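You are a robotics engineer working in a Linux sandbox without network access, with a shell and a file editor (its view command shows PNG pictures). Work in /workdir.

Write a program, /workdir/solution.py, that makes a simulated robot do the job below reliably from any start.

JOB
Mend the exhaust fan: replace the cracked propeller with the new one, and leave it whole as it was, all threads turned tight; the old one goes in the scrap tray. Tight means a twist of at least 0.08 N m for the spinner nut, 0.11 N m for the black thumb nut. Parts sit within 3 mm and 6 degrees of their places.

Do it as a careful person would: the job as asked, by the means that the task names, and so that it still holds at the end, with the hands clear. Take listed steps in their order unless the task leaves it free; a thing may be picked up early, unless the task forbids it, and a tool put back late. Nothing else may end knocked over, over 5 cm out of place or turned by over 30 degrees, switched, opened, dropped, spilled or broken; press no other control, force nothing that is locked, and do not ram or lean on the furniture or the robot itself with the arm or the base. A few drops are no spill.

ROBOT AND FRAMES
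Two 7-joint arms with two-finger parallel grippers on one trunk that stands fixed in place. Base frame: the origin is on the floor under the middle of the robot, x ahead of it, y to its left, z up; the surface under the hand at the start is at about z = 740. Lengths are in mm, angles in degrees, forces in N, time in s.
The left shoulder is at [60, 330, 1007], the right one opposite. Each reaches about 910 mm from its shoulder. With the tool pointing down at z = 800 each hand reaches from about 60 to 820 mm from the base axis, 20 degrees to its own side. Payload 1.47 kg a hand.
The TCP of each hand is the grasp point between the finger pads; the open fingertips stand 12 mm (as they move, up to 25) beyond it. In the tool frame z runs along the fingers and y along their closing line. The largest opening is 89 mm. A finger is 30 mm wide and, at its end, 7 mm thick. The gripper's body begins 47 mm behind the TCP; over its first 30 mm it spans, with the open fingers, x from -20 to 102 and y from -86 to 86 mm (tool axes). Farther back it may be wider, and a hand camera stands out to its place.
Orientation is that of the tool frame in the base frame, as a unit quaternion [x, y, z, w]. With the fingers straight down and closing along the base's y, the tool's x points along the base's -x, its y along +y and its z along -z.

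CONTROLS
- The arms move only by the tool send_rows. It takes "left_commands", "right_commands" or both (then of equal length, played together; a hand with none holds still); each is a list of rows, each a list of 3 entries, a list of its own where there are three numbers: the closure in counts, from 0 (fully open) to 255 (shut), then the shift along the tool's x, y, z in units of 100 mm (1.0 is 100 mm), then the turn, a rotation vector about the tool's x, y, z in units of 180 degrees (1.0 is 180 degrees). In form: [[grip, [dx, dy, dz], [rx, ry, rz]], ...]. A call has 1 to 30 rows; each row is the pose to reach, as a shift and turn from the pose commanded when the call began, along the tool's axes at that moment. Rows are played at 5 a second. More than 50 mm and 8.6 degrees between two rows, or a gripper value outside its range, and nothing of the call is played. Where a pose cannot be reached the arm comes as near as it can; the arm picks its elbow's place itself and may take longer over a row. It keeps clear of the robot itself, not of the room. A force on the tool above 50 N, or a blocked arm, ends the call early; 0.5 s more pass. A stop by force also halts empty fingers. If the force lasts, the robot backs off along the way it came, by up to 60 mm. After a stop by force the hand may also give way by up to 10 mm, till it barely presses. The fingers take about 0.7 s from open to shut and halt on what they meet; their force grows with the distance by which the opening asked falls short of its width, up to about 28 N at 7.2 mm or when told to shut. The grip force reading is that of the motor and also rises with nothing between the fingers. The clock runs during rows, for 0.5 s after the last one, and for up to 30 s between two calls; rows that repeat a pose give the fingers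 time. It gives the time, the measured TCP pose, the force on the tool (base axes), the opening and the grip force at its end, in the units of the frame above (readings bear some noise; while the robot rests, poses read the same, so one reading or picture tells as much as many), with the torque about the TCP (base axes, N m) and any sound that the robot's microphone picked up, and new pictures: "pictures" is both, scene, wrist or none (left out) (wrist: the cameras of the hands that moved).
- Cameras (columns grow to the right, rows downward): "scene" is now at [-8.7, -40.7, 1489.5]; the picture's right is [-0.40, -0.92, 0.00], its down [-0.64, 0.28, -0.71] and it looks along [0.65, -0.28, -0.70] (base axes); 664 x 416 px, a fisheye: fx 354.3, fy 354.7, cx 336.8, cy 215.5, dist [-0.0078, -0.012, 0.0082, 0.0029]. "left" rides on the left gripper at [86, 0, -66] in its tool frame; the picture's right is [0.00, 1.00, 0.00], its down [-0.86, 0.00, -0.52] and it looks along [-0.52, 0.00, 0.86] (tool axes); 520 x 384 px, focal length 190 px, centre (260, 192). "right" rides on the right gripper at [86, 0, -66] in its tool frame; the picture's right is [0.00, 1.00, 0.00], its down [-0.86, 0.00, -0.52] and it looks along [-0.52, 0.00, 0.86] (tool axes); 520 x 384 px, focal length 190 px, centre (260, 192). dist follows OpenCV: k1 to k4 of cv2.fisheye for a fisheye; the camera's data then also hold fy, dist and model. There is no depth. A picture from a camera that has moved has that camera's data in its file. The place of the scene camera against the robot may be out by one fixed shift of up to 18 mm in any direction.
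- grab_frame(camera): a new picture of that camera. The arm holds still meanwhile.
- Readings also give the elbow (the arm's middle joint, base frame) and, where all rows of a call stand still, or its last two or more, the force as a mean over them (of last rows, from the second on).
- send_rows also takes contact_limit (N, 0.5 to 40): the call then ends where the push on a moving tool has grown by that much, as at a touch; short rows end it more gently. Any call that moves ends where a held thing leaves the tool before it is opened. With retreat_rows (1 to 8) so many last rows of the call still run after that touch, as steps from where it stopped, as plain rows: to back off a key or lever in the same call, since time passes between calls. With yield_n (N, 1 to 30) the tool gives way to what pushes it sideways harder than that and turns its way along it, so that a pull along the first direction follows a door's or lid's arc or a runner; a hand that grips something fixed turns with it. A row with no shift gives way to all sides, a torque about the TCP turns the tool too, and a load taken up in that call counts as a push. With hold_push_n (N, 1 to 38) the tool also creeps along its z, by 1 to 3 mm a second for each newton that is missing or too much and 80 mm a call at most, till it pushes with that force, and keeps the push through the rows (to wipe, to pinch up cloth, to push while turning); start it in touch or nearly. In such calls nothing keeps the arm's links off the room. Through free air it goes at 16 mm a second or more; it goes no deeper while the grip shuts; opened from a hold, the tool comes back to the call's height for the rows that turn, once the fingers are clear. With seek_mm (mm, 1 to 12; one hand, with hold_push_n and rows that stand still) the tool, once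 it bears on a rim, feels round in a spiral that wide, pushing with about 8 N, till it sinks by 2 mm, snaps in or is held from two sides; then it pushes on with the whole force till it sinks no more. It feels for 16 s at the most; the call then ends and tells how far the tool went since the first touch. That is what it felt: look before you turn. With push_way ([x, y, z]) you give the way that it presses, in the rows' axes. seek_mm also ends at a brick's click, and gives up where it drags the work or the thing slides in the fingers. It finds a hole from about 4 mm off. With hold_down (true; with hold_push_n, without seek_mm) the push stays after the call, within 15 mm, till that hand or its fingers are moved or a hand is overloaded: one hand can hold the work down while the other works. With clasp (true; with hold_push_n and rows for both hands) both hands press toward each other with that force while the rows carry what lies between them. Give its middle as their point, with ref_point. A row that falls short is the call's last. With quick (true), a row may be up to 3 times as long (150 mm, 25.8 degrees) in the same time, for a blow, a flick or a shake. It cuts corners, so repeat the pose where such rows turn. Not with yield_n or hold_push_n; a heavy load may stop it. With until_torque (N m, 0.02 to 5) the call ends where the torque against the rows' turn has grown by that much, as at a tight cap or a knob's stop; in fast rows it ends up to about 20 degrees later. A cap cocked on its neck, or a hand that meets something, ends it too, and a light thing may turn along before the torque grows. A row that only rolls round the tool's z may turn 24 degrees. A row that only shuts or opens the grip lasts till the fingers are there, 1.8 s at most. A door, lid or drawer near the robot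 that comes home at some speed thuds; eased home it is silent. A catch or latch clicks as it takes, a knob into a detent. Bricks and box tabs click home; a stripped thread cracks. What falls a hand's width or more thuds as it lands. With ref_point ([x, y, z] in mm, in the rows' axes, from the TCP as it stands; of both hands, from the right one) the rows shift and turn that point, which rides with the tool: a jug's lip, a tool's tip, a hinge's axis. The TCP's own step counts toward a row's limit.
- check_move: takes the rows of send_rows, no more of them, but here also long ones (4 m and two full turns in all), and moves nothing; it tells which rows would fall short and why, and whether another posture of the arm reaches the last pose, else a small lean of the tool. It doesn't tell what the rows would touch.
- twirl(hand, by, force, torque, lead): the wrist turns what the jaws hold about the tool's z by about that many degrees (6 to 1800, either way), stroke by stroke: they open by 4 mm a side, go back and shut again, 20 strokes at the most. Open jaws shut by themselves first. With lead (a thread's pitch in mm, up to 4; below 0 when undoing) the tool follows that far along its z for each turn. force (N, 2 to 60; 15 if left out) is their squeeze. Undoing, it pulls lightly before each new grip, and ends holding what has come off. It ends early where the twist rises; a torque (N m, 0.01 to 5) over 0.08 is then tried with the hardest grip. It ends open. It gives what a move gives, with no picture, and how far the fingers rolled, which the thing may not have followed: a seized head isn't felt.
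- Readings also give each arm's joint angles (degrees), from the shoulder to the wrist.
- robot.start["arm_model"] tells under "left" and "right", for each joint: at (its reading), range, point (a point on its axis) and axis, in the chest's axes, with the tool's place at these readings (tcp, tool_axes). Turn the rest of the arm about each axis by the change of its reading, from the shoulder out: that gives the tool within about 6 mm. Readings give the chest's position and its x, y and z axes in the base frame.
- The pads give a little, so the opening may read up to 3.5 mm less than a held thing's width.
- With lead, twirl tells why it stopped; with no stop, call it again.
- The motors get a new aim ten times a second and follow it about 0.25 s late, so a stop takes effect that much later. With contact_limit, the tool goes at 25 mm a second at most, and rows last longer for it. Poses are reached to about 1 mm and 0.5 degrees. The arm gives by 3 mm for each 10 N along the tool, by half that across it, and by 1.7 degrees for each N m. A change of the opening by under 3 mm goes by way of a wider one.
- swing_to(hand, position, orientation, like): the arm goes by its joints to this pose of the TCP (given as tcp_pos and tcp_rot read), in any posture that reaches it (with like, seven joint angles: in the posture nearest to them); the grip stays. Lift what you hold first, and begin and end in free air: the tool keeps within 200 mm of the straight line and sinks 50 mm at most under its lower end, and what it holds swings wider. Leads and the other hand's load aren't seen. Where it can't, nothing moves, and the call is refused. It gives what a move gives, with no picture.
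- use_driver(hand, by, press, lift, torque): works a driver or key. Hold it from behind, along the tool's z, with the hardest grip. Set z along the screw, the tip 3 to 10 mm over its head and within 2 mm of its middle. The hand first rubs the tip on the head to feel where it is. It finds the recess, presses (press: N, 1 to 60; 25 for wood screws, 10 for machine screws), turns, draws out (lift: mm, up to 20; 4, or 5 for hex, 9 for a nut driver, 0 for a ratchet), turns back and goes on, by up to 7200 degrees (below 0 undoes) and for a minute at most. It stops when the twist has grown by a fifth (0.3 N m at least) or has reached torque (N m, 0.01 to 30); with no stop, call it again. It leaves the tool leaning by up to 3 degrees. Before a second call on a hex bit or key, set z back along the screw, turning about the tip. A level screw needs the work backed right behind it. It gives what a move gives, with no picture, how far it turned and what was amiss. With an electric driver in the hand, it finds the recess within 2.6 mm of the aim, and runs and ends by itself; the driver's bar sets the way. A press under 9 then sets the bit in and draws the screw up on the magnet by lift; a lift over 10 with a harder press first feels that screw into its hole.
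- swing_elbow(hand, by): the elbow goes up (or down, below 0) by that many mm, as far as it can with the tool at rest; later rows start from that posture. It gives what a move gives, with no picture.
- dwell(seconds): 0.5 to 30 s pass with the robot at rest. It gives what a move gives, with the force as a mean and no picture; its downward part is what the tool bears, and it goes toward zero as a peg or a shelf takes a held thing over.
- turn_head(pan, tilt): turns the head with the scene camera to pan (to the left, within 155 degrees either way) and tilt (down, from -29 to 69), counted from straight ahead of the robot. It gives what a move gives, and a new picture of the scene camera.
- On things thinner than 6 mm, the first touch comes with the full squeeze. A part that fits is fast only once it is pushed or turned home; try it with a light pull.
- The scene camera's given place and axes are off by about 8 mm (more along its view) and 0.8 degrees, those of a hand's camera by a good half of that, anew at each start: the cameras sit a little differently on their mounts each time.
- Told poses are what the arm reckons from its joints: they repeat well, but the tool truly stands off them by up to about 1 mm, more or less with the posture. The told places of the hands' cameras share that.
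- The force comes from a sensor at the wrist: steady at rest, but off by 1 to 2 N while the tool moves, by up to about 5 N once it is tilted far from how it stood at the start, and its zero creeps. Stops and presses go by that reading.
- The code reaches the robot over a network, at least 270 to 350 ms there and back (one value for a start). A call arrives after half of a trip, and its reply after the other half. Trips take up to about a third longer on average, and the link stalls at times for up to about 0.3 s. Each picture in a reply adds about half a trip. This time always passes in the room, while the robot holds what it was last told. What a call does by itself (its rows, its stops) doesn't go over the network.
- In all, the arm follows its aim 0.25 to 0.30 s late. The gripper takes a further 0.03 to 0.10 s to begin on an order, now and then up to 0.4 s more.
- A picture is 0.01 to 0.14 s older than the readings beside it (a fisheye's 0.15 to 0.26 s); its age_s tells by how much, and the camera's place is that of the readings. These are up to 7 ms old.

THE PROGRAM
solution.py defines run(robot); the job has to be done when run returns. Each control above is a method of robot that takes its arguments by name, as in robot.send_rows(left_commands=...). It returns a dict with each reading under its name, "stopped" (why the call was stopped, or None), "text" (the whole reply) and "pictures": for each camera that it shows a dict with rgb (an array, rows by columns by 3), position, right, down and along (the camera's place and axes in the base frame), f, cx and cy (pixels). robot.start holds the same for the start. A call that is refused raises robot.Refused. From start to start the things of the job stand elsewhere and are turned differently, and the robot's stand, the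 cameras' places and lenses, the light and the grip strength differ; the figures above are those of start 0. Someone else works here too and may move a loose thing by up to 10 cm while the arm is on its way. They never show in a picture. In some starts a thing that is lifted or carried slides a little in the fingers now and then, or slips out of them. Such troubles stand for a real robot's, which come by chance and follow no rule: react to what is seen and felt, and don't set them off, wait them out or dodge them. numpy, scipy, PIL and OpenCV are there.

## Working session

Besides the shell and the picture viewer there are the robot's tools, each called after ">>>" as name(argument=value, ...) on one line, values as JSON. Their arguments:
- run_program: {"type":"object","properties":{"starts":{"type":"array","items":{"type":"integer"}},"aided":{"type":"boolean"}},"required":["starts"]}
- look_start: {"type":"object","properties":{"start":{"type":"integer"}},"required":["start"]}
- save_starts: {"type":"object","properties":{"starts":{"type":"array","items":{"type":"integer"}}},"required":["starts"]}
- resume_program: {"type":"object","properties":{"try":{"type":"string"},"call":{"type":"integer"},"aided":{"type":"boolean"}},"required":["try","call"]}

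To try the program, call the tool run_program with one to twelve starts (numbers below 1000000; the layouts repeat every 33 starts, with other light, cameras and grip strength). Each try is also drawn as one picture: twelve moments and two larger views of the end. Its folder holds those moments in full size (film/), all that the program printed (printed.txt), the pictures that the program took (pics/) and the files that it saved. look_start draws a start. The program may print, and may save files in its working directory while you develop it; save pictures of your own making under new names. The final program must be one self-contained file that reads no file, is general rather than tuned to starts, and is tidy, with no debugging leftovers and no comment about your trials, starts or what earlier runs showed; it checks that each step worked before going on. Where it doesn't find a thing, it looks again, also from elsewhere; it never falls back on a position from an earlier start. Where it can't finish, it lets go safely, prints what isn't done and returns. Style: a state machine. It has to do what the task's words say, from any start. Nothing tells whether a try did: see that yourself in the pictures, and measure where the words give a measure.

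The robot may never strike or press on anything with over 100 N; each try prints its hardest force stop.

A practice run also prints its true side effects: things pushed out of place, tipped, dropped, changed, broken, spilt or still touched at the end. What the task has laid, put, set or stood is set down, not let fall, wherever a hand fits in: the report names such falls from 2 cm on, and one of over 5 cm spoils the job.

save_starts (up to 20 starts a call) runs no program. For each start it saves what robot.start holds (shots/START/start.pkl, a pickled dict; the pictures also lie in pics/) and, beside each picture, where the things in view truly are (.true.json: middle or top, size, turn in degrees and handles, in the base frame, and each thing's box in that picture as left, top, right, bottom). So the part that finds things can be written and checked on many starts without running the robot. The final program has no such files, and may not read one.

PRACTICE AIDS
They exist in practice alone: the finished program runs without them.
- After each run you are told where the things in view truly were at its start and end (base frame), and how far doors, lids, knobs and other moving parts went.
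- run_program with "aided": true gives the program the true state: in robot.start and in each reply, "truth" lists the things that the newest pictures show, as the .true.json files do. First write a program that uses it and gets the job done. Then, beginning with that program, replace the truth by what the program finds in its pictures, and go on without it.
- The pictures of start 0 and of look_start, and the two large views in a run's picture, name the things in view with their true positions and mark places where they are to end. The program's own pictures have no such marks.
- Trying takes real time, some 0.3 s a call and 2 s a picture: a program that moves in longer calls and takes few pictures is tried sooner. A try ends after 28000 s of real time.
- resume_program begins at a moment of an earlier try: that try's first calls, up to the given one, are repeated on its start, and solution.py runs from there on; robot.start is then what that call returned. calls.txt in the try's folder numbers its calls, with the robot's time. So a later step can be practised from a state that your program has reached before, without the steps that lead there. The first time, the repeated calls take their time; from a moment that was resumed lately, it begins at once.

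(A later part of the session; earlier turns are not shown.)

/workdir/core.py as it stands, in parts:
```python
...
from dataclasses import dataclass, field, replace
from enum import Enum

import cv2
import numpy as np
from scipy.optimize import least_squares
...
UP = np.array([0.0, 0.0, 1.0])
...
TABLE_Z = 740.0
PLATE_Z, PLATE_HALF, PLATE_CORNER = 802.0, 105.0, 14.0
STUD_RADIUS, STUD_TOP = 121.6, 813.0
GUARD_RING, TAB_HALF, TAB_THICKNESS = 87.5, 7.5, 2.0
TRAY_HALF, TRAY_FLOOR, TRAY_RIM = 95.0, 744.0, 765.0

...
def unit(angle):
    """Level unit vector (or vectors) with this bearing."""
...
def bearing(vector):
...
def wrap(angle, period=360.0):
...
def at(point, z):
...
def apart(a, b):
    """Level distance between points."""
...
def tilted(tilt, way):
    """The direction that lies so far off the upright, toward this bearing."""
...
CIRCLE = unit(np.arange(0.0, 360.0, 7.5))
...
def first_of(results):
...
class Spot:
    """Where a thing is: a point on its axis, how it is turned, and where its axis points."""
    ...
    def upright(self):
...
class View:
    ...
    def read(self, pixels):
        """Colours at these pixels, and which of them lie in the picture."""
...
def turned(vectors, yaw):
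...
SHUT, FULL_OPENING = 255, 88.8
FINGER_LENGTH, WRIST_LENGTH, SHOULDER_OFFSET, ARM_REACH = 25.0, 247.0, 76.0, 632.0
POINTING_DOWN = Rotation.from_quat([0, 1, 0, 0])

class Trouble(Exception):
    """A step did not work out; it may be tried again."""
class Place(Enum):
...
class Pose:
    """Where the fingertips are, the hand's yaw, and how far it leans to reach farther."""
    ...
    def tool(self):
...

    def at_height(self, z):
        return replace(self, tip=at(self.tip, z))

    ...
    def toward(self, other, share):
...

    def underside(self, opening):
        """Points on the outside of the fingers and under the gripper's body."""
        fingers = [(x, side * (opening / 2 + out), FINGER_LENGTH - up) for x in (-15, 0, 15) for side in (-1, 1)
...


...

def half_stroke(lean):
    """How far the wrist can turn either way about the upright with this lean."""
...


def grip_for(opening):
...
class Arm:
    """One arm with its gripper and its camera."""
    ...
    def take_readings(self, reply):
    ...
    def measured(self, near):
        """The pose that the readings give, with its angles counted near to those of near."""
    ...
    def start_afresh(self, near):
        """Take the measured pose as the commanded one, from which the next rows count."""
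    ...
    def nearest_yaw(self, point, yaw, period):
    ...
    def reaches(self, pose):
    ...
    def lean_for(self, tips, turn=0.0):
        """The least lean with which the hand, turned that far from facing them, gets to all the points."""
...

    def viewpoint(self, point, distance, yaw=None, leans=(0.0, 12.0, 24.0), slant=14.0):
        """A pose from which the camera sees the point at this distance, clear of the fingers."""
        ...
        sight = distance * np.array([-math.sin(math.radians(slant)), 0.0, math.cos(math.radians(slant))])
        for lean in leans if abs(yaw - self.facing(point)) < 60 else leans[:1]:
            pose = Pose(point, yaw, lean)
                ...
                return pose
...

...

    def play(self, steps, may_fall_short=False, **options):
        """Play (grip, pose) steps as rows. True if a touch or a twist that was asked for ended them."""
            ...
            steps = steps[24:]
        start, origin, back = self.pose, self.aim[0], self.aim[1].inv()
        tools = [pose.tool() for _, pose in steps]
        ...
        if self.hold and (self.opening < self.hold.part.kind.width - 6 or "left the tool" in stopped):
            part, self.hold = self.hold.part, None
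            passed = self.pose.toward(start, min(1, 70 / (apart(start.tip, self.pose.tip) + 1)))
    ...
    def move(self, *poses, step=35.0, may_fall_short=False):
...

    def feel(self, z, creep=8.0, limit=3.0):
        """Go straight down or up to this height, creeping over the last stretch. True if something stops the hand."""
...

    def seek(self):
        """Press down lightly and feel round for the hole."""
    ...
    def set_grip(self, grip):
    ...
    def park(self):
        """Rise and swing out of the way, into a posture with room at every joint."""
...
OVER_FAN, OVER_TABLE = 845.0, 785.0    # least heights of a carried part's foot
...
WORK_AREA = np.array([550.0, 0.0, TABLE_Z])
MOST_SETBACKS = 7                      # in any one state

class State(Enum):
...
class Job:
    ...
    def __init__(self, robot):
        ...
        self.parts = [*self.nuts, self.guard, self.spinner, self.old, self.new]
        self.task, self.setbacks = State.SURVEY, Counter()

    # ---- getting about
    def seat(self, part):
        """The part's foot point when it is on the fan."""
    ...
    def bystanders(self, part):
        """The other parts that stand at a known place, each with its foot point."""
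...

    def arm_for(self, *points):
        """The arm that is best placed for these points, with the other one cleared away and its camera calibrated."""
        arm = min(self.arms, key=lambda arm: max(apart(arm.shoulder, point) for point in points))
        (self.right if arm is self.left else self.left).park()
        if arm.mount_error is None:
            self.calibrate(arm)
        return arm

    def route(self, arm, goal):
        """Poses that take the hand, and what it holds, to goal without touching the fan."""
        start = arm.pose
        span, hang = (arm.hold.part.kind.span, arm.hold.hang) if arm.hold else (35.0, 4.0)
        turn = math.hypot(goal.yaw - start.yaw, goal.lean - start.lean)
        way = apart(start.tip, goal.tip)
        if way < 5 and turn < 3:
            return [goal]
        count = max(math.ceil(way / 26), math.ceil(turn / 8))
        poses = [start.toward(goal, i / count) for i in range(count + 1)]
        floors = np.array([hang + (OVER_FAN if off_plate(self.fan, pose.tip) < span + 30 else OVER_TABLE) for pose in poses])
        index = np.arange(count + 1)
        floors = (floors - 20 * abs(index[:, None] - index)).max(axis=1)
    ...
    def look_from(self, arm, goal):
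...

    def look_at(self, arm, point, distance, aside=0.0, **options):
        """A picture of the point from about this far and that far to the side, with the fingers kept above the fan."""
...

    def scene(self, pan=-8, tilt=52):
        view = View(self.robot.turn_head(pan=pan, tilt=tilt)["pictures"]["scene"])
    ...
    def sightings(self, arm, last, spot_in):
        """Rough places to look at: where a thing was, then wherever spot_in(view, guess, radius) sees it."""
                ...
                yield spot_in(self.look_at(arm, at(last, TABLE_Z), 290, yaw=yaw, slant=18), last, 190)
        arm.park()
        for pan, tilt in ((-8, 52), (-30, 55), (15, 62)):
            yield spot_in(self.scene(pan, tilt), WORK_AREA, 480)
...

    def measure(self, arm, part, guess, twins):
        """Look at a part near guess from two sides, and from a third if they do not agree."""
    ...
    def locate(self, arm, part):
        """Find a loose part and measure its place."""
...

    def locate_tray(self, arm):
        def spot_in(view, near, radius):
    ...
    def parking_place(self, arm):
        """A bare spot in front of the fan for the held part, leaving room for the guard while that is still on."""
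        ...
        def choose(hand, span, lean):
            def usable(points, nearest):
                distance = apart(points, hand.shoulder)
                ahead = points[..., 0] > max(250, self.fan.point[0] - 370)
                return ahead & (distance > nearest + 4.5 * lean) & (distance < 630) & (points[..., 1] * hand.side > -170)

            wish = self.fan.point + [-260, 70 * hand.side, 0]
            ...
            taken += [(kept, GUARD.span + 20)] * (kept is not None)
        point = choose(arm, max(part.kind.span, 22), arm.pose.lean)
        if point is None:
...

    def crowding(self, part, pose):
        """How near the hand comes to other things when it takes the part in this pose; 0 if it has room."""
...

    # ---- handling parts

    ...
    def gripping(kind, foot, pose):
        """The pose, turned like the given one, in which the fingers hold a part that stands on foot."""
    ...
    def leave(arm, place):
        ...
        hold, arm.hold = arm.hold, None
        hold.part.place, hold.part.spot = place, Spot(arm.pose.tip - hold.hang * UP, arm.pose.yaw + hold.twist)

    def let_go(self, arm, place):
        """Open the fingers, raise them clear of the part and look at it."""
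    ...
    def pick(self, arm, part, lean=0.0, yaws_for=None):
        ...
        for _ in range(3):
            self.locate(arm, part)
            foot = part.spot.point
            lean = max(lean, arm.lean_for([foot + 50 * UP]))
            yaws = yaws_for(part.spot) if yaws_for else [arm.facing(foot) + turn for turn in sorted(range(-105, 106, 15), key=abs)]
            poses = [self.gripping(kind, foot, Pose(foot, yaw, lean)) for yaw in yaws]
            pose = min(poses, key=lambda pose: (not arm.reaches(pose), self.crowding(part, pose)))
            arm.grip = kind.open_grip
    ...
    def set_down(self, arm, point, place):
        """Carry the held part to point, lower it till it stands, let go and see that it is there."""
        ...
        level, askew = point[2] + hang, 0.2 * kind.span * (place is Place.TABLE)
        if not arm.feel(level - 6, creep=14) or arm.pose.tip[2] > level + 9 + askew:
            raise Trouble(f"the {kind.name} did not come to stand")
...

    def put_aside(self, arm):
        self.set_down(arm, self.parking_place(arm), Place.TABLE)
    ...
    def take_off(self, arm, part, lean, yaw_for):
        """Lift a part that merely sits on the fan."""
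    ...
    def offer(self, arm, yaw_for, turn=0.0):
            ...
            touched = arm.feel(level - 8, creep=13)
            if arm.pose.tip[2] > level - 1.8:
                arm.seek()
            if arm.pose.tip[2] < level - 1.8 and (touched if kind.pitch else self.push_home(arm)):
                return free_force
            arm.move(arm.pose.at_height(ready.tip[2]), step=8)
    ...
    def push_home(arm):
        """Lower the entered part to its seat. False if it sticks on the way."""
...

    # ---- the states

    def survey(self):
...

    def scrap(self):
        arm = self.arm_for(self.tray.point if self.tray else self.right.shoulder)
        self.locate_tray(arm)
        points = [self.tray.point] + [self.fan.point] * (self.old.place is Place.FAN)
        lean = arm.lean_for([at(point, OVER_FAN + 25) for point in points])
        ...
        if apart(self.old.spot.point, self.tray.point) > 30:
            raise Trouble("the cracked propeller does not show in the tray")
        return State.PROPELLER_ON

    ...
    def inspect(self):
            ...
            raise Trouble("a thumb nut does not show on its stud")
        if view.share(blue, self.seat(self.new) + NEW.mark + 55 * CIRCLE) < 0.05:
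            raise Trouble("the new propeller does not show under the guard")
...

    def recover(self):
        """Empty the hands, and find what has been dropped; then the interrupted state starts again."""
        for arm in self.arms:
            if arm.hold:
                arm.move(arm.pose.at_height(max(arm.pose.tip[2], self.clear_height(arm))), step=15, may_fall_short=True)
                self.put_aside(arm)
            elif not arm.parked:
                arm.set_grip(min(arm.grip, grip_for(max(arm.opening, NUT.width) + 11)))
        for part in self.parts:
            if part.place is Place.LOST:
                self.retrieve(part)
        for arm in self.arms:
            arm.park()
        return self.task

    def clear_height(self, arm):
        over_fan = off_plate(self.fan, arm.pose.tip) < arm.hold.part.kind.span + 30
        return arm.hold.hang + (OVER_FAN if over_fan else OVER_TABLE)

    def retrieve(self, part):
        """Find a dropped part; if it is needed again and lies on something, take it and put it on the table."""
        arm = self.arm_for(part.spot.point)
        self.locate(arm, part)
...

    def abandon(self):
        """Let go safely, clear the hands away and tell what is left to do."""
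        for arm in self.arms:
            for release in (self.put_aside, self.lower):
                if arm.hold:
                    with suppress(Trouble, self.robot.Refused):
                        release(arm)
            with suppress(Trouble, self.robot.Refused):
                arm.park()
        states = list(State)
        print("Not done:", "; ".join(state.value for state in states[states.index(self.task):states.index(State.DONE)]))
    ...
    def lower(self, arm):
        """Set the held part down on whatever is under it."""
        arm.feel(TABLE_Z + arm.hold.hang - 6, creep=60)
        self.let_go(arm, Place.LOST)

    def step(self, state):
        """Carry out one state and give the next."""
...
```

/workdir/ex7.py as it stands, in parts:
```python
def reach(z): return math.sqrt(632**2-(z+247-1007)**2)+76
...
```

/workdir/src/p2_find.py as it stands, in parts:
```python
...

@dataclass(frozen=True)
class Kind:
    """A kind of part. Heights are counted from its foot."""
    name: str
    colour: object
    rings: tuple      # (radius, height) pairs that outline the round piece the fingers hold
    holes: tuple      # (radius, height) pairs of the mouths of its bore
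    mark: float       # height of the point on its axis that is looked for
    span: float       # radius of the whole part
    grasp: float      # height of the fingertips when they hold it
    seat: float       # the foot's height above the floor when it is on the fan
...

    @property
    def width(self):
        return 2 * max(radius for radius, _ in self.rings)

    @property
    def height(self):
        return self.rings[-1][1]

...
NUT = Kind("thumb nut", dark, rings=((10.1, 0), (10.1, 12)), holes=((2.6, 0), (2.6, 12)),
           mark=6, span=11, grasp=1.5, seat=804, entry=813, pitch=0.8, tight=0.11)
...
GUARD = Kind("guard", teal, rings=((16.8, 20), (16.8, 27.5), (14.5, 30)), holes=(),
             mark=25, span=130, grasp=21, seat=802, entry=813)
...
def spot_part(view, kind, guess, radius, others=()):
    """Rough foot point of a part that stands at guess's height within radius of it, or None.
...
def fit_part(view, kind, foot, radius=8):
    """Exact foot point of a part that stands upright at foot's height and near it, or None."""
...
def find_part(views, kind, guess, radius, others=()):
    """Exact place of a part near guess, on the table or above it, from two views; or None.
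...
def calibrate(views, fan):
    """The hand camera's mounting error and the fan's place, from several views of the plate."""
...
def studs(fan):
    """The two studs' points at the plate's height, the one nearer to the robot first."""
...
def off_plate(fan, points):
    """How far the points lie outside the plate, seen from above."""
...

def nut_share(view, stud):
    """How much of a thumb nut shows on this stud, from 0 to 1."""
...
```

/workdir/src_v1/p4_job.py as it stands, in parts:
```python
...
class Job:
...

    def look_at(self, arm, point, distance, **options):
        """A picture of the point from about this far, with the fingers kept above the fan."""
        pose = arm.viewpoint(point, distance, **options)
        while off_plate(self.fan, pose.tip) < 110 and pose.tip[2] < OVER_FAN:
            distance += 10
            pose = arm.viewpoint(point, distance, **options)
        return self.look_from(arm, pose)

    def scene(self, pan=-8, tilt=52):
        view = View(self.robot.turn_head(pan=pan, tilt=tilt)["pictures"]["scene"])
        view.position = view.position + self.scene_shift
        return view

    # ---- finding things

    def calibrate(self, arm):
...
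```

```bash
cd /workdir; cat > ed1.py <<'EOF'
def edit(f, *pairs):
    s=open(f).read()
    for old,new in pairs:
        if isinstance(old,tuple):
            a=s.index(old[0]); b=s.index(old[1],a); s=s[:a]+new+s[b:]
        else:
            assert s.count(old)==1,(s.count(old),old); s=s.replace(old,new)
    open(f,'w').write(s)
EOF
python3 - <<'EOF'
from ed1 import edit
edit('src/p0_head.py',
('from enum import Enum\n','from enum import Enum\nfrom functools import lru_cache\nfrom itertools import product\n'),
('STUD_RADIUS, STUD_TOP = 121.6, 813.0\n','STUD_RADIUS, STUD_TOP = 121.6, 813.0\nDUCT_RADIUS, LEG_OFFSET, STRUT_TOP, MOTOR_RADIUS, MOTOR_TOP, SHAFT_TOP = 80.0, 88.0, 747.0, 33.0, 763.0, 804.0\n'))
edit('src/p2_find.py',
('''    @property
    def open_grip(self):''','''    @property
    def least_opening(self):
        """Fingers that shut farther than this do not hold it, however it lies."""
        return min(self.width, self.height) - 4

    @property
    def open_grip(self):'''),
('''def nut_share(''','''def fan_solids(fan, points):
    """The pieces of the fan, each as (how far the points are beside it, its top)."""
    x, y = np.moveaxis(abs(turned(points - fan.point, -fan.yaw - 45)[..., :2]), -1, 0)
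    radius = np.hypot(x, y)
    plate = np.max([off_plate(fan, points), DUCT_RADIUS - radius, PLATE_Z - 5 - points[..., 2]], axis=0)
    return [(plate, PLATE_Z), (abs(radius - DUCT_RADIUS - 2) - 2, PLATE_Z), (np.hypot(x - LEG_OFFSET, y - LEG_OFFSET) - 8, PLATE_Z),
            (np.maximum(np.minimum(x, y) - 6, radius - DUCT_RADIUS), STRUT_TOP), (radius - MOTOR_RADIUS, MOTOR_TOP),
            (radius - 4, SHAFT_TOP), *((apart(points, stud) - 3, STUD_TOP) for stud in studs(fan))]


def tray_solids(tray, points):
    box = abs(turned(points - tray.point, -tray.yaw)[..., :2]).max(axis=-1) - TRAY_HALF
    return [(box, TRAY_FLOOR), (abs(box + 3) - 4, TRAY_RIM)]


def part_solids(kind, foot, points):
    radius = apart(points, foot)
    return [(radius - kind.width / 2, foot[2] + kind.height), (radius - min(kind.span, GUARD_RING), foot[2] + 0.6 * kind.height)]


def nut_share('''))
edit('src/p3_arm.py',
('''POINTING_DOWN =''','''LEANS = (-22.0, -12.0, 0.0, 12.0, 22.0, 32.0, 45.0, 60.0)
POINTING_DOWN ='''),
(('@dataclass\nclass Hold','@dataclass(frozen=True)\nclass Pose'),'''@dataclass
class Hold:
    """A part in the fingers."""
    part: Part
    hang: float          # the fingertips' height over its foot
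    twist: float         # its yaw against the hand's
    tilt: float = 0.0    # how far its axis is off the upright, toward the camera's side


'''),
(('    def underside(self','def half_stroke'),'''    def hull(self, opening):
        """Points on the outside of the hand."""
        position, rotation = self.tool()
        return position + rotation.apply(hand_shape(opening).copy())


@lru_cache
def hand_shape(opening):
    """Points on the fingers, the gripper's body and the wrist, in the tool's axes."""
    points = []
    for up in range(0, 72, 8):
        half, thick = np.interp(up, (40, 55), (15, 10)), np.interp(up, (0, 20, 40, 55), (7, 12, 22, 30))
        points += product((-half, 0, half), np.outer((-1, 1), opening / 2 + np.linspace(0, thick, 3)).flat, [up])
    across = np.linspace(-1, 1, 11) * (opening / 2 + 34)
    points += product(np.linspace(-20, 20, 5), across, (72, 87, 102))
    points += product(np.linspace(35, 102, 6), (-35, -12, 12, 35), [72])
    points += [(*(48 * direction[:2]), up) for direction in CIRCLE[::4] for up in range(105, 260, 25)]
    return np.array(points) * [1, 1, -1] + FINGER_LENGTH * UP


def finger_dip(lean):
    """How far a leaning finger's corner hangs below the grip point."""
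    return (15 - abs(lean) / 4) * math.sin(math.radians(abs(lean)))


'''),
(('    def viewpoint(self','        for lean in leans if abs'),'''    def manages(self, poses):
        """Whether the robot's own check finds these poses, one after the other, in reach."""
        return "fall short" not in self.robot.check_move(**self.rows([(self.grip, pose) for pose in poses]))["text"]

    def viewpoint(self, point, distance, yaw=None, leans=(0.0, 12.0, 24.0), slant=14.0, side=0.0):
        """A pose from which the camera sees the point at this distance, clear of the fingers.

        The line of sight is off the fingers' direction by slant toward them and by side to their side.
        """
        yaw = self.facing(point) if yaw is None else yaw
        sight = np.array([-math.tan(math.radians(slant)), math.tan(math.radians(side)), 1.0])
        sight *= distance / np.linalg.norm(sight)
'''),
('''    def play(self, steps''','''    def rows(self, steps):
        origin, back = self.aim[0], self.aim[1].inv()
        tools = [(grip, *pose.tool()) for grip, pose in steps]
        return {self.name + "_commands": [[grip, (back.apply(position - origin) / 100).tolist(), ((back * rotation).as_rotvec() / math.pi).tolist()]
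                                          for grip, position, rotation in tools]}

    def play(self, steps'''),
(('        start, origin, back = self.pose','            part, self.hold ='),'''        start, self.parked = self.pose, False
        self.take_readings(self.robot.send_rows(**self.rows(steps), **options))
        self.grip, goal = steps[-1]
        stopped, text = self.reply["stopped"] or "", self.reply["text"]
        short = "out of reach" in text and np.linalg.norm(self.position - goal.tool()[0]) > 2
        if "on the row's line" in text:
            way = goal.tip - start.tip
            self.pose = start.toward(goal, (self.measured(goal).tip - start.tip) @ way / (way @ way + 1e-9))
            self.aim = self.pose.tool()
        elif stopped or short or "hold_push_n" in options:
            self.start_afresh(start.toward(goal, 0.5))
        else:
            self.pose, self.aim = goal, goal.tool()
        if self.hold and (self.opening < self.hold.part.kind.least_opening or "left the tool" in stopped):
'''),
(('    def feel(self','    def seek'),'''    def feel(self, z, creep=8.0, limit=3.0, line=UP):
        """Go down or up along line to this height, creeping over the last stretch. True if something stops the hand."""
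        start, goal = self.pose, self.pose.at_height(z, line)
        way = np.linalg.norm(goal.tip - start.tip)
        fast = max(way - creep, 0.0)
        marks = np.concatenate([np.linspace(0, fast, math.ceil(fast / 4.5) + 1)[1:],
                                np.linspace(fast, way, math.ceil((way - fast) / 1.3) + 1)[1:], [way]])
        return self.play([(self.grip, start.toward(goal, mark / max(way, 1e-6))) for mark in marks], contact_limit=limit)

'''),
('''    def at_height(self, z):
        return replace(self, tip=at(self.tip, z))''','''    def at_height(self, z, line=UP):
        return replace(self, tip=self.tip + line * (z - self.tip[2]) / line[2])'''),
)
edit('src/p4_job.py',
('MOST_SETBACKS = 7                      # in any one state','MOST_SETBACKS = 10                     # in any one state'),
(('    def arm_for(self','    def route('),'''    def arm_for(self, *points):
        """The arm that is best placed for these points, made ready."""
        return self.ready(min(self.arms, key=lambda arm: max(apart(arm.shoulder, point) for point in points)))

    def ready(self, arm):
        """Clear the other arm away and see that this one's camera is calibrated."""
        (self.right if arm is self.left else self.left).park()
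        if arm.mount_error is None:
            self.calibrate(arm)
        return arm

    def room(self, part, points):
        """How far the points keep clear of everything but this part; below 0 they come too near."""
        solids = fan_solids(self.fan, points) + (tray_solids(self.tray, points) if self.tray else [])
        for other, foot in self.bystanders(part):
            solids += part_solids(other.kind, foot, points)
        z = points[..., 2] - 1
        return min(z.min() - TABLE_Z, *(np.maximum(beside - 4, z - top).min() for beside, top in solids))

'''),
(('    def look_at(self','    def scene('),'''    def look_at(self, arm, point, distance, **options):
        """A picture of the point from about this far, with the fingers kept above the fan."""
        while True:
            pose = arm.viewpoint(point, distance, **options)
            if pose.tip[2] > (OVER_TABLE if off_plate(self.fan, pose.tip) > 110 else OVER_FAN) + 4:
                return self.look_from(arm, pose)
            distance += 10

    def peek(self, arm, point, distance, way, tilt):
        """A picture of the point, taken from the side with this bearing and so far off the upright."""
        yaw = arm.facing(point) + np.clip(wrap(way + 180 - arm.facing(point)), -110, 110)
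        x, y, z = turned(tilted(tilt, way), -yaw)
        return self.look_at(arm, point, distance, yaw=yaw, leans=(0.0,), slant=bearing((z, -x)), side=bearing((z, -y)))

'''),
('''        arm.park()
        for pan, tilt in ((-8, 52), (-30, 55)''','''            for way in sorted(self.fan.yaw + np.array([45, 135, 225, 315]), key=lambda way: unit(way) @ (self.fan.point - last))[:3]:
                point = at(self.fan.point + 100 * unit(way), TABLE_Z)
                yield spot_in(self.peek(arm, point, 250, way, 42), point, 130)
        arm.park()
        for pan, tilt in ((-8, 52), (-30, 55)'''),
(('    def measure(self','    def locate_tray'),'''    def close_views(self, arm, part, guess):
        """Pictures of a part near guess from one side after another; near the fan, first past its plate."""
        kind, distance = part.kind, 180 + 0.5 * part.kind.span
        if kind.pitch and off_plate(self.fan, guess) < 25:
            outward = bearing(guess - self.fan.point)
            for turn, tilt in ((130, 20), (230, 20)) if self.in_duct(guess) else ((-30, 35), (30, 35), (0, 42)):
                yield self.peek(arm, guess, distance, outward + turn, tilt)
        yaw = arm.nearest_yaw(guess, part.spot.yaw - 90, 180) if kind is GUARD else arm.facing(guess)
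        for side, slant in ((16, 12), (-16, 12), (0, 30)):
            yield self.look_at(arm, guess, distance, yaw=yaw, slant=slant, side=side)
        yield self.look_at(arm, guess, distance, yaw=arm.nearest_yaw(guess, yaw + 90, 180))

    def in_duct(self, point):
        return apart(point, self.fan.point) < DUCT_RADIUS and point[2] < PLATE_Z - 10

    def measure(self, arm, part, guess, twins):
        """Look at a part near guess till two views agree on its place; or None."""
        views, found = [], None
        for view in self.close_views(arm, part, guess):
            found = first_of(find_part([other, view], part.kind, guess, radius, twins) for radius in (40, 150) for other in views) or found
            if found and found.yaw is not None:
                break
            views.append(view)
        return found

    def search(self, arm, part):
        """Find a loose part and measure how it lies. False if it is nowhere to be seen."""
        kind, last = part.kind, part.spot
        twins = [foot for other, foot in self.bystanders(part) if other.kind is kind and other.place is not Place.LOST]

        def spot_in(view, near, radius):
            return first_of(spot_part(view, kind, at(near, z), radius, twins) for z in (TABLE_Z, PLATE_Z + 8))

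        for guess in self.sightings(arm, last and last.point, spot_in):
            for _ in range(2):
                if guess is None:
                    break
                spot = self.measure(arm, part, guess, twins)
                if spot and apart(spot.point, guess) < 45:
                    part.spot = self.settle(part, spot)
                    return True
                guess = spot and spot.point
        return False

    def settle(self, part, spot):
        """A measured spot, with what pictures cannot tell taken from what is known of the part."""
        kind, last = part.kind, part.spot
        if kind is GUARD:
            return replace(spot, yaw=last.yaw if spot.yaw is None else last.yaw + wrap(spot.yaw - last.yaw, 180))
        if kind is NUT and spot.axis @ last.axis < 0:
            return Spot(spot.point + kind.height * spot.axis, spot.yaw, -spot.axis)
        if kind.bladed and apart(spot.point, self.fan.point) < 4 and spot.point[2] < kind.seat + 12:
            return Spot(self.seat(part), spot.yaw)
        return spot

'''),
('''(distance > nearest + 4.5 * lean) & (distance < 630)''','''(distance > nearest + 4.5 * np.clip(lean, 0, 32)) & (distance < 630 + 3 * min(lean, 0))'''),
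('''            def usable(points, nearest):
                distance = apart(points, hand.shoulder)
                ahead = points[..., 0] > max(250, self.fan.point[0] - 370)
                return ahead & (distance > nearest + 4.5 * np.clip(lean, 0, 32)) & (distance < 630 + 3 * min(lean, 0)) & (points[..., 1] * hand.side > -170)
''','''            def usable(points, nearest):
                distance = apart(points, hand.shoulder)
                ahead = (points[..., 0] > max(250, self.fan.point[0] - 370)) & (points[..., 1] * hand.side > -170)
                return ahead & (distance > nearest + 4.5 * np.clip(lean, 0, 32)) & (distance < 630 + 3 * min(lean, 0))
'''),
('point = choose(arm, max(part.kind.span, 22), arm.pose.lean)','point = choose(arm, max(part.kind.span, 22, 0.7 * arm.pose.lean), arm.pose.lean)'),
(('    def crowding(self','    # ---- handling parts'),''),
('''        hold.part.place, hold.part.spot = place, Spot(arm.pose.tip - hold.hang * UP, arm.pose.yaw + hold.twist)
''','''        hold.part.spot = Spot(arm.pose.tip - hold.hang * UP, arm.pose.yaw + hold.twist, tilted(-hold.tilt, arm.pose.yaw))
        hold.part.place = Place.LOST if hold.tilt else place
'''),
('''            self.locate(arm, part)
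            foot = part.spot.point
''','''            if not self.search(arm, part):
                raise Trouble(f"the {kind.name} is nowhere to be seen")
            foot = part.spot.point
            if not part.spot.upright or foot[2] > TABLE_Z + 1:
                part.place = Place.LOST
                raise Trouble(f"the {kind.name} does not stand on the table")
'''),
('(not arm.reaches(pose), self.crowding(part, pose)))','(not arm.reaches(pose), max(0, -self.room(part, pose.hull(kind.width + 11)))))'),
(('        if not arm.feel(level - 6, creep=14)','    def put_aside'),'''        if not arm.feel(level - 14, creep=22) or arm.pose.tip[2] > level + 9 + askew:
            raise Trouble(f"the {kind.name} did not come to stand")
        standing = fit_part(self.let_go(arm, place), kind, point, 12)
        if part.place is not Place.LOST:
            if standing is None:
                part.place = Place.LOST
                raise Trouble(f"the {kind.name} is not where it was set down")
            part.spot.point = standing

'''),
('''            if arm.pose.tip[2] > level - 1.8:
                arm.seek()
            if arm.pose.tip[2] < level - 1.8 and (touched if kind.pitch else self.push_home(arm)):
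''','''            if kind is NUT and not touched:
                arm.hold.tilt = 180
                raise Trouble("the thumb nut slides over its stud, so it is upside down")
            if arm.pose.tip[2] > level - 1.8:
                arm.seek()
            if arm.pose.tip[2] < level - 1.8 and (touched if kind.pitch else self.push_home(arm)):
'''),
('''    # ---- the states
''','''    # ---- fallen parts

    def grips_on(self, arm, part):
        """Ways to take a part however it lies, as (cost, pose, line to come in on, the lean at which it is upright)."""
        kind, axis = part.kind, part.spot.axis
        mark, facing = part.spot.point + kind.mark * axis, arm.facing(part.spot.point)
        first = facing if abs(axis[2]) > 0.99 else arm.nearest_yaw(mark, bearing(axis), 180)
        for yaw, lean in product(first + np.arange(-195, 196, 15), LEANS):
            middle, askew = (LEANS[0] + LEANS[-1]) / 2, abs(axis @ unit(yaw + 90)) > 0.12
            level = lean if askew else middle + wrap(lean - bearing((axis[2], axis @ unit(yaw))) - middle)
            if abs(yaw - facing) > 120 or not kind.pitch and (askew or abs(level) > 40):
                continue
            _, rotation = Pose(mark, yaw, lean).tool()
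            if kind.pitch:
                normal, base = UP, mark + (2 + finger_dip(lean) - (kind.mark if axis[2] else kind.width / 2)) * UP
            else:
                normal, base = axis, mark + (kind.grasp + finger_dip(level) - kind.mark) * axis + rotation.apply([(level - lean) / 4, 0, 0])
            left = 90 if askew else abs(level - np.clip(level, LEANS[0], LEANS[-1]))
            cost = max(left - 25, 0) + 0.15 * abs(lean) + (0.05 if kind.pitch else 0.6) * abs(level) + 0.04 * abs(yaw - facing)
            cost += 25 * sum(apart(tip, base) < 15 and abs(turn - yaw) + abs(slope - lean) < 25 for tip, turn, slope in self.failed_grips)
            for rise, shift, line in product((0, 2.5, 5)[:2 + bool(kind.pitch)], (0, -7, 7), [UP] + [-rotation.apply(UP)] * (lean != 0)):
                pose = Pose(base + rise * normal + shift * np.cross(unit(yaw + 90), normal), yaw, lean)
                yield cost + 2 * rise + 0.7 * abs(shift) + 8 * (line is not UP), pose, line, level

    def best_grip(self, part):
        """The arm and the cheapest of its grips for which there is room and reach; failing that, a tight one."""
        arms = sorted(self.arms, key=lambda arm: apart(arm.shoulder, part.spot.point))
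        opening, beyond = part.kind.width + 11, set()
        for least, arm in product((0, -3), arms):
            for _, pose, line, level in sorted(self.grips_on(arm, part), key=lambda grip: grip[0]):
                path = [pose.at_height(z, line) for z in np.linspace(OVER_FAN + 7, pose.tip[2], 14)]
                key = (arm, pose.yaw, pose.lean, line is UP)
                if key in beyond or any(self.room(part, step.hull(opening)) < least for step in path[::-1]):
                    continue
                if arm.reaches(path[0]) and arm.reaches(pose) and self.ready(arm).manages(self.route(arm, path[0])[::-3][::-1] + path[3::5]):
                    return arm, pose, line, level
                beyond.add(key)
        raise Trouble(f"no hand gets at the {part.kind.name}")

    def fetch(self, part):
        """Take a fallen part as it lies, turn it as far toward the upright as the wrist goes and put it on the open table."""
        kind = part.kind
        arm, pose, line, level = self.best_grip(part)
        start, lean = pose.at_height(OVER_FAN + 7, line), float(np.clip(level, LEANS[0], LEANS[-1]))
        arm.grip = kind.open_grip
        arm.move(*self.route(arm, start))
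        arm.feel(pose.tip[2], creep=5, line=line)
        if np.linalg.norm(arm.pose.tip - pose.tip) < 4.5:
            arm.set_grip(SHUT)
        if arm.grip != SHUT or arm.opening < kind.least_opening or arm.feel(start.tip[2], creep=0, limit=5, line=line):
            self.failed_grips.append((pose.tip, pose.yaw, pose.lean))
            arm.set_grip(kind.open_grip)
            arm.move(start, step=8)
            raise Trouble(f"the {kind.name} could not be lifted")
        arm.hold, part.place = Hold(part, kind.grasp + 6, part.spot.yaw - pose.yaw, level - lean), Place.HAND
        arm.move(replace(start.at_height(OVER_FAN + arm.hold.hang), lean=lean), may_fall_short=True)
        self.set_down(arm, self.parking_place(arm), Place.LOST)
        arm.park()

    def stands_free(self, part):
        """Whether a part stands upright on the open table."""
        kind, foot = part.kind, part.spot.point
        if not part.spot.upright or foot[2] > TABLE_Z + 1 or off_plate(self.fan, foot) < max(kind.span, 90):
            return False
        return any(self.room(part, self.gripping(kind, foot, Pose(foot, yaw)).hull(kind.width + 11)) >= 0 for yaw in range(0, 360, 45))

    def retrieve(self, part):
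        """Find a fallen part and handle it till it stands upright on the open table."""
        for _ in range(6):
            seen = self.search(self.arm_for(part.spot.point), part)
            propeller_in_way = part is self.spinner and Place.FAN in (self.old.place, self.new.place)
            if propeller_in_way and (not seen or self.in_duct(part.spot.point)):
                self.clear_duct()
            elif not seen:
                raise Trouble(f"the {part.kind.name} is nowhere to be seen")
            elif self.stands_free(part):
                part.place = Place.TABLE
                return
            else:
                self.fetch(part)
        raise Trouble(f"the {part.kind.name} does not come upright")

    def clear_duct(self):
        """Take the propeller off its shaft, to get at what lies under it."""
        if self.old.place is Place.FAN:
            self.scrap()
        else:
            arm = self.arm_for(self.fan.point)
            self.take_off(arm, self.new, arm.lean_for([at(self.fan.point, OVER_FAN + 25)]), lambda: arm.facing(self.fan.point))
            self.put_aside(arm)

    # ---- the states
'''),
('''        self.task, self.setbacks = State.SURVEY, Counter()
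''','''        self.task, self.setbacks, self.failed_grips = State.SURVEY, Counter(), []
'''),
('''    def scrap(self):
''','''    def scrap(self):
        if self.old.place is Place.TRAY:
            return State.PROPELLER_ON
'''),
('''> 30:
            raise Trouble("the cracked propeller does not show in the tray")''','''> 30:
            self.old.place = Place.LOST
            raise Trouble("the cracked propeller does not show in the tray")'''),
('NEW.mark + 55 * CIRCLE','BLADE_HEIGHT * UP + 55 * CIRCLE'),
(('    def recover(self','    def abandon'),'''    def recover(self):
        """Empty the hands and bring back what has been dropped; then the interrupted state starts again."""
        for arm in self.arms:
            self.empty(arm)
        for part in sorted(self.parts, key=lambda part: -part.kind.span):
            if part.place is Place.LOST:
                self.retrieve(part)
        for arm in self.arms:
            arm.park()
        return State.PROPELLER_ON if self.task is State.SPINNER_ON and self.new.place is not Place.FAN else self.task

    def empty(self, arm):
        """Put a held part aside; otherwise open the fingers from whatever they may be shut on."""
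        if arm.hold:
            over_fan = off_plate(self.fan, arm.pose.tip) < arm.hold.part.kind.span + 30
            clear = arm.hold.hang + (OVER_FAN if over_fan else OVER_TABLE)
            arm.move(arm.pose.at_height(max(arm.pose.tip[2], clear)), step=15, may_fall_short=True)
            self.put_aside(arm)
        elif not arm.parked:
            arm.set_grip(min(arm.grip, grip_for(max(arm.opening, NUT.width) + 11)))

'''),
('''            for release in (self.put_aside, self.lower):
                if arm.hold:
                    with suppress(Trouble, self.robot.Refused):
                        release(arm)
            with suppress(Trouble, self.robot.Refused):
                arm.park()
''','''            for release in (self.empty, self.lower, Arm.park):
                with suppress(Trouble, self.robot.Refused):
                    release(arm)
'''),
('''        """Set the held part down on whatever is under it."""
        arm.feel(TABLE_Z + arm.hold.hang - 6, creep=60)
        self.let_go(arm, Place.LOST)
''','''        """Set a held part down on whatever is under it."""
        if arm.hold:
            arm.feel(TABLE_Z + arm.hold.hang - 14, creep=70)
            self.let_go(arm, Place.LOST)
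'''),
)
EOF
python3 build.py; python3 -m pyflakes core.py 2>/dev/null; python3 -c "import core"; grep -n "locate(" core.py; grep -n "aside" core.py | grep -v put_aside
```

```text
1745:        """Put a held part aside; otherwise open the fingers from whatever they may be shut on."""
```

```bash
cd /workdir && ls && wc -l src/*.py && cat src/p0_head.py && cat src/p1_view.py
```

```text
build.py
core.py
dev.py
dev1.py
devlog.py
ed1.py
ex1.py
ex10.py
ex2.py
ex3.py
ex4.py
ex5.py
ex6.py
ex7.py
ex8.py
ex9.py
lg.sh
lib0.py
log.txt
mk_samples.py
mont.py
pics
pk.py
reg1.py
runs
samples.py
shots
show.py
solution.py
src
src_v1
src_v2
start0
t1.py
t10.py
t11.py
t12.py
t13.py
t14.py
t15.py
t16.py
t17.py
t18.py
t19.py
t2.py
t20.py
t21.py
t22.py
t23.py
t24.py
t25.py
t26.py
t27.py
t28.py
t29.py
t3.py
t30.py
t4.py
t5.py
t6.py
t7.py
t8.py
t9.py
tl.sh
tools_list.py
v
   27 src/p0_head.py
  281 src/p1_view.py
  407 src/p2_find.py
  298 src/p3_arm.py
  775 src/p4_job.py
 1788 total
"""Mend the exhaust fan: swap the cracked propeller for the new one.

Lengths are in mm, angles in degrees and forces in N, all in the robot's base frame.
"""
import math
from collections import Counter
from contextlib import suppress
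from dataclasses import dataclass, field, replace
from enum import Enum
from functools import lru_cache
from itertools import product

import cv2
import numpy as np
from scipy.optimize import least_squares
from scipy.spatial.transform import Rotation

UP = np.array([0.0, 0.0, 1.0])

# The fan and the things round it. Heights of the fan's features are given above the floor.
TABLE_Z = 740.0
PLATE_Z, PLATE_HALF, PLATE_CORNER = 802.0, 105.0, 14.0
STUD_RADIUS, STUD_TOP = 121.6, 813.0
DUCT_RADIUS, LEG_OFFSET, STRUT_TOP, MOTOR_RADIUS, MOTOR_TOP, SHAFT_TOP = 80.0, 88.0, 747.0, 33.0, 763.0, 804.0
GUARD_RING, TAB_HALF, TAB_THICKNESS = 87.5, 7.5, 2.0
TRAY_HALF, TRAY_FLOOR, TRAY_RIM = 95.0, 744.0, 765.0


# ---------------------------------------------------------------- geometry

def unit(angle):
    """Level unit vector (or vectors) with this bearing."""
    angle = np.radians(angle)
    return np.stack([np.cos(angle), np.sin(angle), np.zeros_like(angle)], axis=-1)


def bearing(vector):
    return math.degrees(math.atan2(vector[1], vector[0]))


def wrap(angle, period=360.0):
    return (angle + period / 2) % period - period / 2


def at(point, z):
    return np.array([point[0], point[1], z], float)


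def apart(a, b):
    """Level distance between points."""
    return np.linalg.norm((a - b)[..., :2], axis=-1)


def tilted(tilt, way):
    """The direction that lies so far off the upright, toward this bearing."""
    return math.cos(math.radians(tilt)) * UP + math.sin(math.radians(tilt)) * unit(way)


CIRCLE = unit(np.arange(0.0, 360.0, 7.5))


def hoop(axis):
    """Unit vectors all round an axis."""
    across = np.cross(axis, UP if abs(axis[2]) < 0.99 else unit(0.0))
    return CIRCLE[:, :2] @ np.array([across, np.cross(axis, across)]) / np.linalg.norm(across)


def first_of(results):
    return next((result for result in results if result is not None), None)


@dataclass
class Spot:
    """Where a thing is: a point on its axis, how it is turned, and where its axis points."""
    point: np.ndarray
    yaw: float = 0.0
    axis: np.ndarray = field(default_factory=UP.copy)

    @property
    def upright(self):
        return self.axis[2] > 0.99


# ---------------------------------------------------------------- pictures

def ramp(value, low, high):
    return np.clip((value - low) / (high - low), 0.0, 1.0)


def shares(rgb):
    """Each colour channel against the mean of the three, and that mean (1 is the table's)."""
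    level = rgb.mean(axis=-1)
    share = rgb / (level[..., None] + 0.04)
    return share[..., 0], share[..., 1], share[..., 2], level


def cream(rgb):
    r, g, b, level = shares(rgb)
    return ramp(r - b, 0.05, 0.10) * ramp(r - b, 0.42, 0.30) * ramp(level, 0.62, 0.82)


def teal(rgb):
    r, g, b, level = shares(rgb)
    glare = ramp(level, 0.9, 1.5)
    return ramp(g - r, 0.35 - 0.31 * glare, 0.65 - 0.55 * glare) * ramp(b - g, 0.35 - 0.22 * glare, 0.20 - 0.12 * glare)


def blue(rgb):
    r, g, b, _ = shares(rgb)
    return ramp(b - r, 0.22, 0.42) * ramp(b - g, 0.15, 0.28)


def brown(rgb):
    r, g, b, _ = shares(rgb)
    return ramp(r - g, 0.16, 0.26) * ramp(r - g, 0.85, 0.65) * ramp(b, 0.30, 0.42) * ramp(g - b, 0.08, 0.16)


def red(rgb):
    r, g, b, _ = shares(rgb)
    return ramp(r - g, 0.45, 0.80) * ramp(g - b, 0.30, 0.15)


def black(rgb):
    r, _, b, level = shares(rgb)
    return ramp(level, 0.62, 0.48) * ramp(abs(r - b), 0.40, 0.25)


def dark(rgb):
    r, _, b, level = shares(rgb)
    return ramp(level, 0.90, 0.76) * ramp(abs(r - b), 0.30, 0.18)


def white(rgb):
    r, _, b, level = shares(rgb)
    return ramp(level, 1.15, 1.35) * ramp(r - b, 0.13, 0.08)


def table_colour(rgb):
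    """The colour of the grey that fills most of a picture."""
    pixels = rgb[::3, ::3].reshape(-1, 3).astype(np.float32) + 1
    level = pixels.mean(axis=1)
    grey = pixels[(np.ptp(pixels, axis=1) < 0.18 * level) & (level > 50) & (level < 180)]
    if len(grey) < 200:
        return np.full(3, 120.0, np.float32)
    level = grey.mean(axis=1, keepdims=True)
    return np.median(grey / level, axis=0) * np.median(level)


class View:
    """A picture, scaled so that the table reads (1, 1, 1), with the pose of its camera."""

    def __init__(self, picture, position=None, axes=None, grey=None):
        self.picture = picture
        self.grey = table_colour(picture["rgb"]) if grey is None else grey
        self.rgb = picture["rgb"].astype(np.float32) / self.grey.astype(np.float32)
        self.told_position = np.array(picture["position"] if position is None else position, float)
        self.told_axes = np.array([picture[k] for k in ("right", "down", "along")] if axes is None else axes, float)
        self.position, self.axes = self.told_position, self.told_axes

    def remount(self, error):
        """Apply a mounting error: a shift and a turn, both in the camera's own axes."""
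        self.position = self.told_position + error[:3] @ self.told_axes
        self.axes = cv2.Rodrigues(np.radians(error[3:]))[0].T @ self.told_axes
        return self

    def project(self, points):
        q = (points - self.position) @ self.axes.T
        p = self.picture
        if p.get("model") == "fisheye":
            radius = np.hypot(q[..., 0], q[..., 1]) + 1e-9
            angle = np.arctan2(radius, q[..., 2])
            scale = angle * np.polyval([*p["dist"][::-1], 1.0], angle ** 2) / radius
        else:
            scale = 1.0 / np.maximum(q[..., 2], 1e-3)
        return np.stack([p["cx"] - 0.5 + p["f"] * q[..., 0] * scale,
                         p["cy"] - 0.5 + p.get("fy", p["f"]) * q[..., 1] * scale], axis=-1)

    def behind(self, points, z):
        """Where the lines of sight through the points are at this height."""
        sights = points - self.position
        return self.position + sights * (z - self.position[2]) / sights[..., 2:]

    def read(self, pixels):
        """Colours at these pixels, and which of them lie in the picture."""
        pixels = np.clip(pixels, -10, 10000).astype(np.float32)
        flat = pixels.reshape(-1, pixels.shape[-2], 2)
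        rgb = cv2.remap(self.rgb, flat, None, cv2.INTER_LINEAR, borderMode=cv2.BORDER_REPLICATE)
        rows, columns = self.rgb.shape[:2]
        seen = (pixels >= 0).all(axis=-1) & (pixels[..., 0] <= columns - 1) & (pixels[..., 1] <= rows - 1)
        return rgb.reshape(*pixels.shape[:-1], 3), seen

    def share(self, colour, points):
        """How much of this colour lies at those of the points that are in the picture."""
        rgb, seen = self.read(self.project(points))
        return float(colour(rgb)[seen].mean()) if seen.any() else 0.0

    def plan(self, centre, half, step, yaw=0.0):
        """The level plane through centre as seen from above: points, colours, in-picture mask."""
        x, y = grid(half, step, -yaw)
        points = np.stack([x, y, np.zeros_like(x)], axis=-1) + centre
        return (points, *self.read(self.project(points)))

    def edges(self, points, normals, reach, border):
        """Look along each normal for an edge that border(inner, outer) likes.

        Gives the edges' pixels, their normals in the picture and which points had one.
        """
        pixels = self.project(points)
        along = self.project(points + 0.5 * np.cross(UP, normals)) - pixels
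        across = np.stack([along[:, 1], -along[:, 0]], axis=1)
        across *= np.sign(((self.project(points + 0.5 * normals) - pixels) * across).sum(axis=1))[:, None]
        across /= np.linalg.norm(across, axis=1, keepdims=True) + 1e-9
        ticks = np.arange(-reach - 2.0, reach + 2.01, 0.5)
        rgb, seen = self.read(pixels[:, None] + ticks[:, None] * across[:, None])
        slope = np.linalg.norm(rgb[:, 5:-3] - rgb[:, 3:-5], axis=-1)
        fit = border(rgb[:, :-8], rgb[:, 8:]) * seen[:, :-8] * seen[:, 8:]
        ticks = ticks[4:-4]
        score = slope * fit * (1 - 0.4 * (ticks / reach) ** 2)
        index, best = np.arange(len(points)), score.argmax(axis=1)
        near = np.clip(best[:, None] + np.arange(-3, 4), 0, len(ticks) - 1)
        weight = np.maximum(slope[index[:, None], near] - 0.4 * slope[index, best, None], 0) + 1e-9
        offset = (weight * ticks[near]).sum(axis=1) / weight.sum(axis=1)
        return pixels + offset[:, None] * across, across, (score[index, best] > 0.025) & (fit[index, best] > 0.3)


def crossing(views, points):
    """Where the lines of sight through the points meet, and by how much they miss each other."""
    sights = [point - view.position for view, point in zip(views, points)]
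    across = [np.eye(3) - np.outer(sight, sight) / (sight @ sight) for sight in sights]
    meeting = np.linalg.pinv(sum(across)) @ sum(plane @ point for plane, point in zip(across, points))
    return meeting, sum(np.linalg.norm(plane @ (meeting - point)) for plane, point in zip(across, points))


def fit_outline(views, outline, start, spread, border, reaches):
    """Fit outline(values, view) -> (points, normals) to the edges in the views.

    spread says how far each value may lie from its start; reaches are the search widths in
    pixels, round by round. Gives the values and which points of the outline an edge agrees with.
    """
    start, spread = np.array(start, float), np.array(spread, float)
    values = start

    def misses(trial):
        return np.concatenate([((view.project(outline(trial, view)[0]) - pixels) * across).sum(axis=1)
                               for view, (pixels, across, _) in zip(views, found)])

    for reach in reaches:
        found = [view.edges(*outline(values, view), reach, border) for view in views]
        usable = np.concatenate([f[2] for f in found])
        scale = max(0.35, reach / 8)

        def residuals(trial):
            miss = misses(trial)[usable] / scale
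            return np.concatenate([np.sign(miss) * np.sqrt(np.log1p(miss ** 2)), (trial - start) / spread])

        values = least_squares(residuals, values, method="lm", xtol=1e-5, ftol=1e-4, max_nfev=40 * len(start)).x
    return values, usable & (abs(misses(values)) < 0.9)


def rounded_square(half, corner, spacing):
    """Points and outward normals of a square with round corners, about the origin."""
    run = np.linspace(corner - half, half - corner, round(2 * (half - corner) / spacing) + 1)
    bend = np.array([22.5, 45.0, 67.5])
    points, normals = [], []
    for side in (0.0, 90.0, 180.0, 270.0):
        out, on = unit(side), unit(side + 90)
        points += [half * out + run[:, None] * on, (half - corner) * (out + on) + corner * unit(side + bend)]
        normals += [np.tile(out, (len(run), 1)), unit(side + bend)]
    return np.concatenate(points), np.concatenate(normals)


def turned(vectors, yaw):
    return vectors @ np.array([unit(yaw), unit(yaw + 90), UP])


def match(values, kernel):
    """Sum of the values under kernel, with the kernel's middle on each cell."""
    return cv2.filter2D(values.astype(np.float32), -1, kernel.astype(np.float32), borderType=cv2.BORDER_CONSTANT)


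def likeness(values, pattern, window):
    """Correlation of the values with a pattern, inside the window, with their middle on each cell."""
    window = window / window.sum()
    pattern = pattern - (pattern * window).sum()
    variance = np.maximum(match(values ** 2, window) - match(values, window) ** 2, 0) + 0.0016
    return match(values, pattern * window) / np.sqrt(variance * (pattern ** 2 * window).sum())


def disc(cells):
    return cv2.getStructuringElement(cv2.MORPH_ELLIPSE, (2 * round(cells) + 1,) * 2)


def grid(half, step, yaw=0.0):
    """Coordinates of a square grid's cells in axes turned by yaw."""
    ticks = np.arange(-round(half / step), round(half / step) + 1) * step
    x, y = np.meshgrid(ticks, ticks, indexing="ij")
    c, s = unit(yaw)[:2]
    return c * x + s * y, c * y - s * x


def contrast(inside, outside):
    return inside / inside.sum() - outside / outside.sum()


def peak(score, points):
    index = np.unravel_index(score.argmax(), score.shape)
    return float(score[index]), points[index].copy()
```

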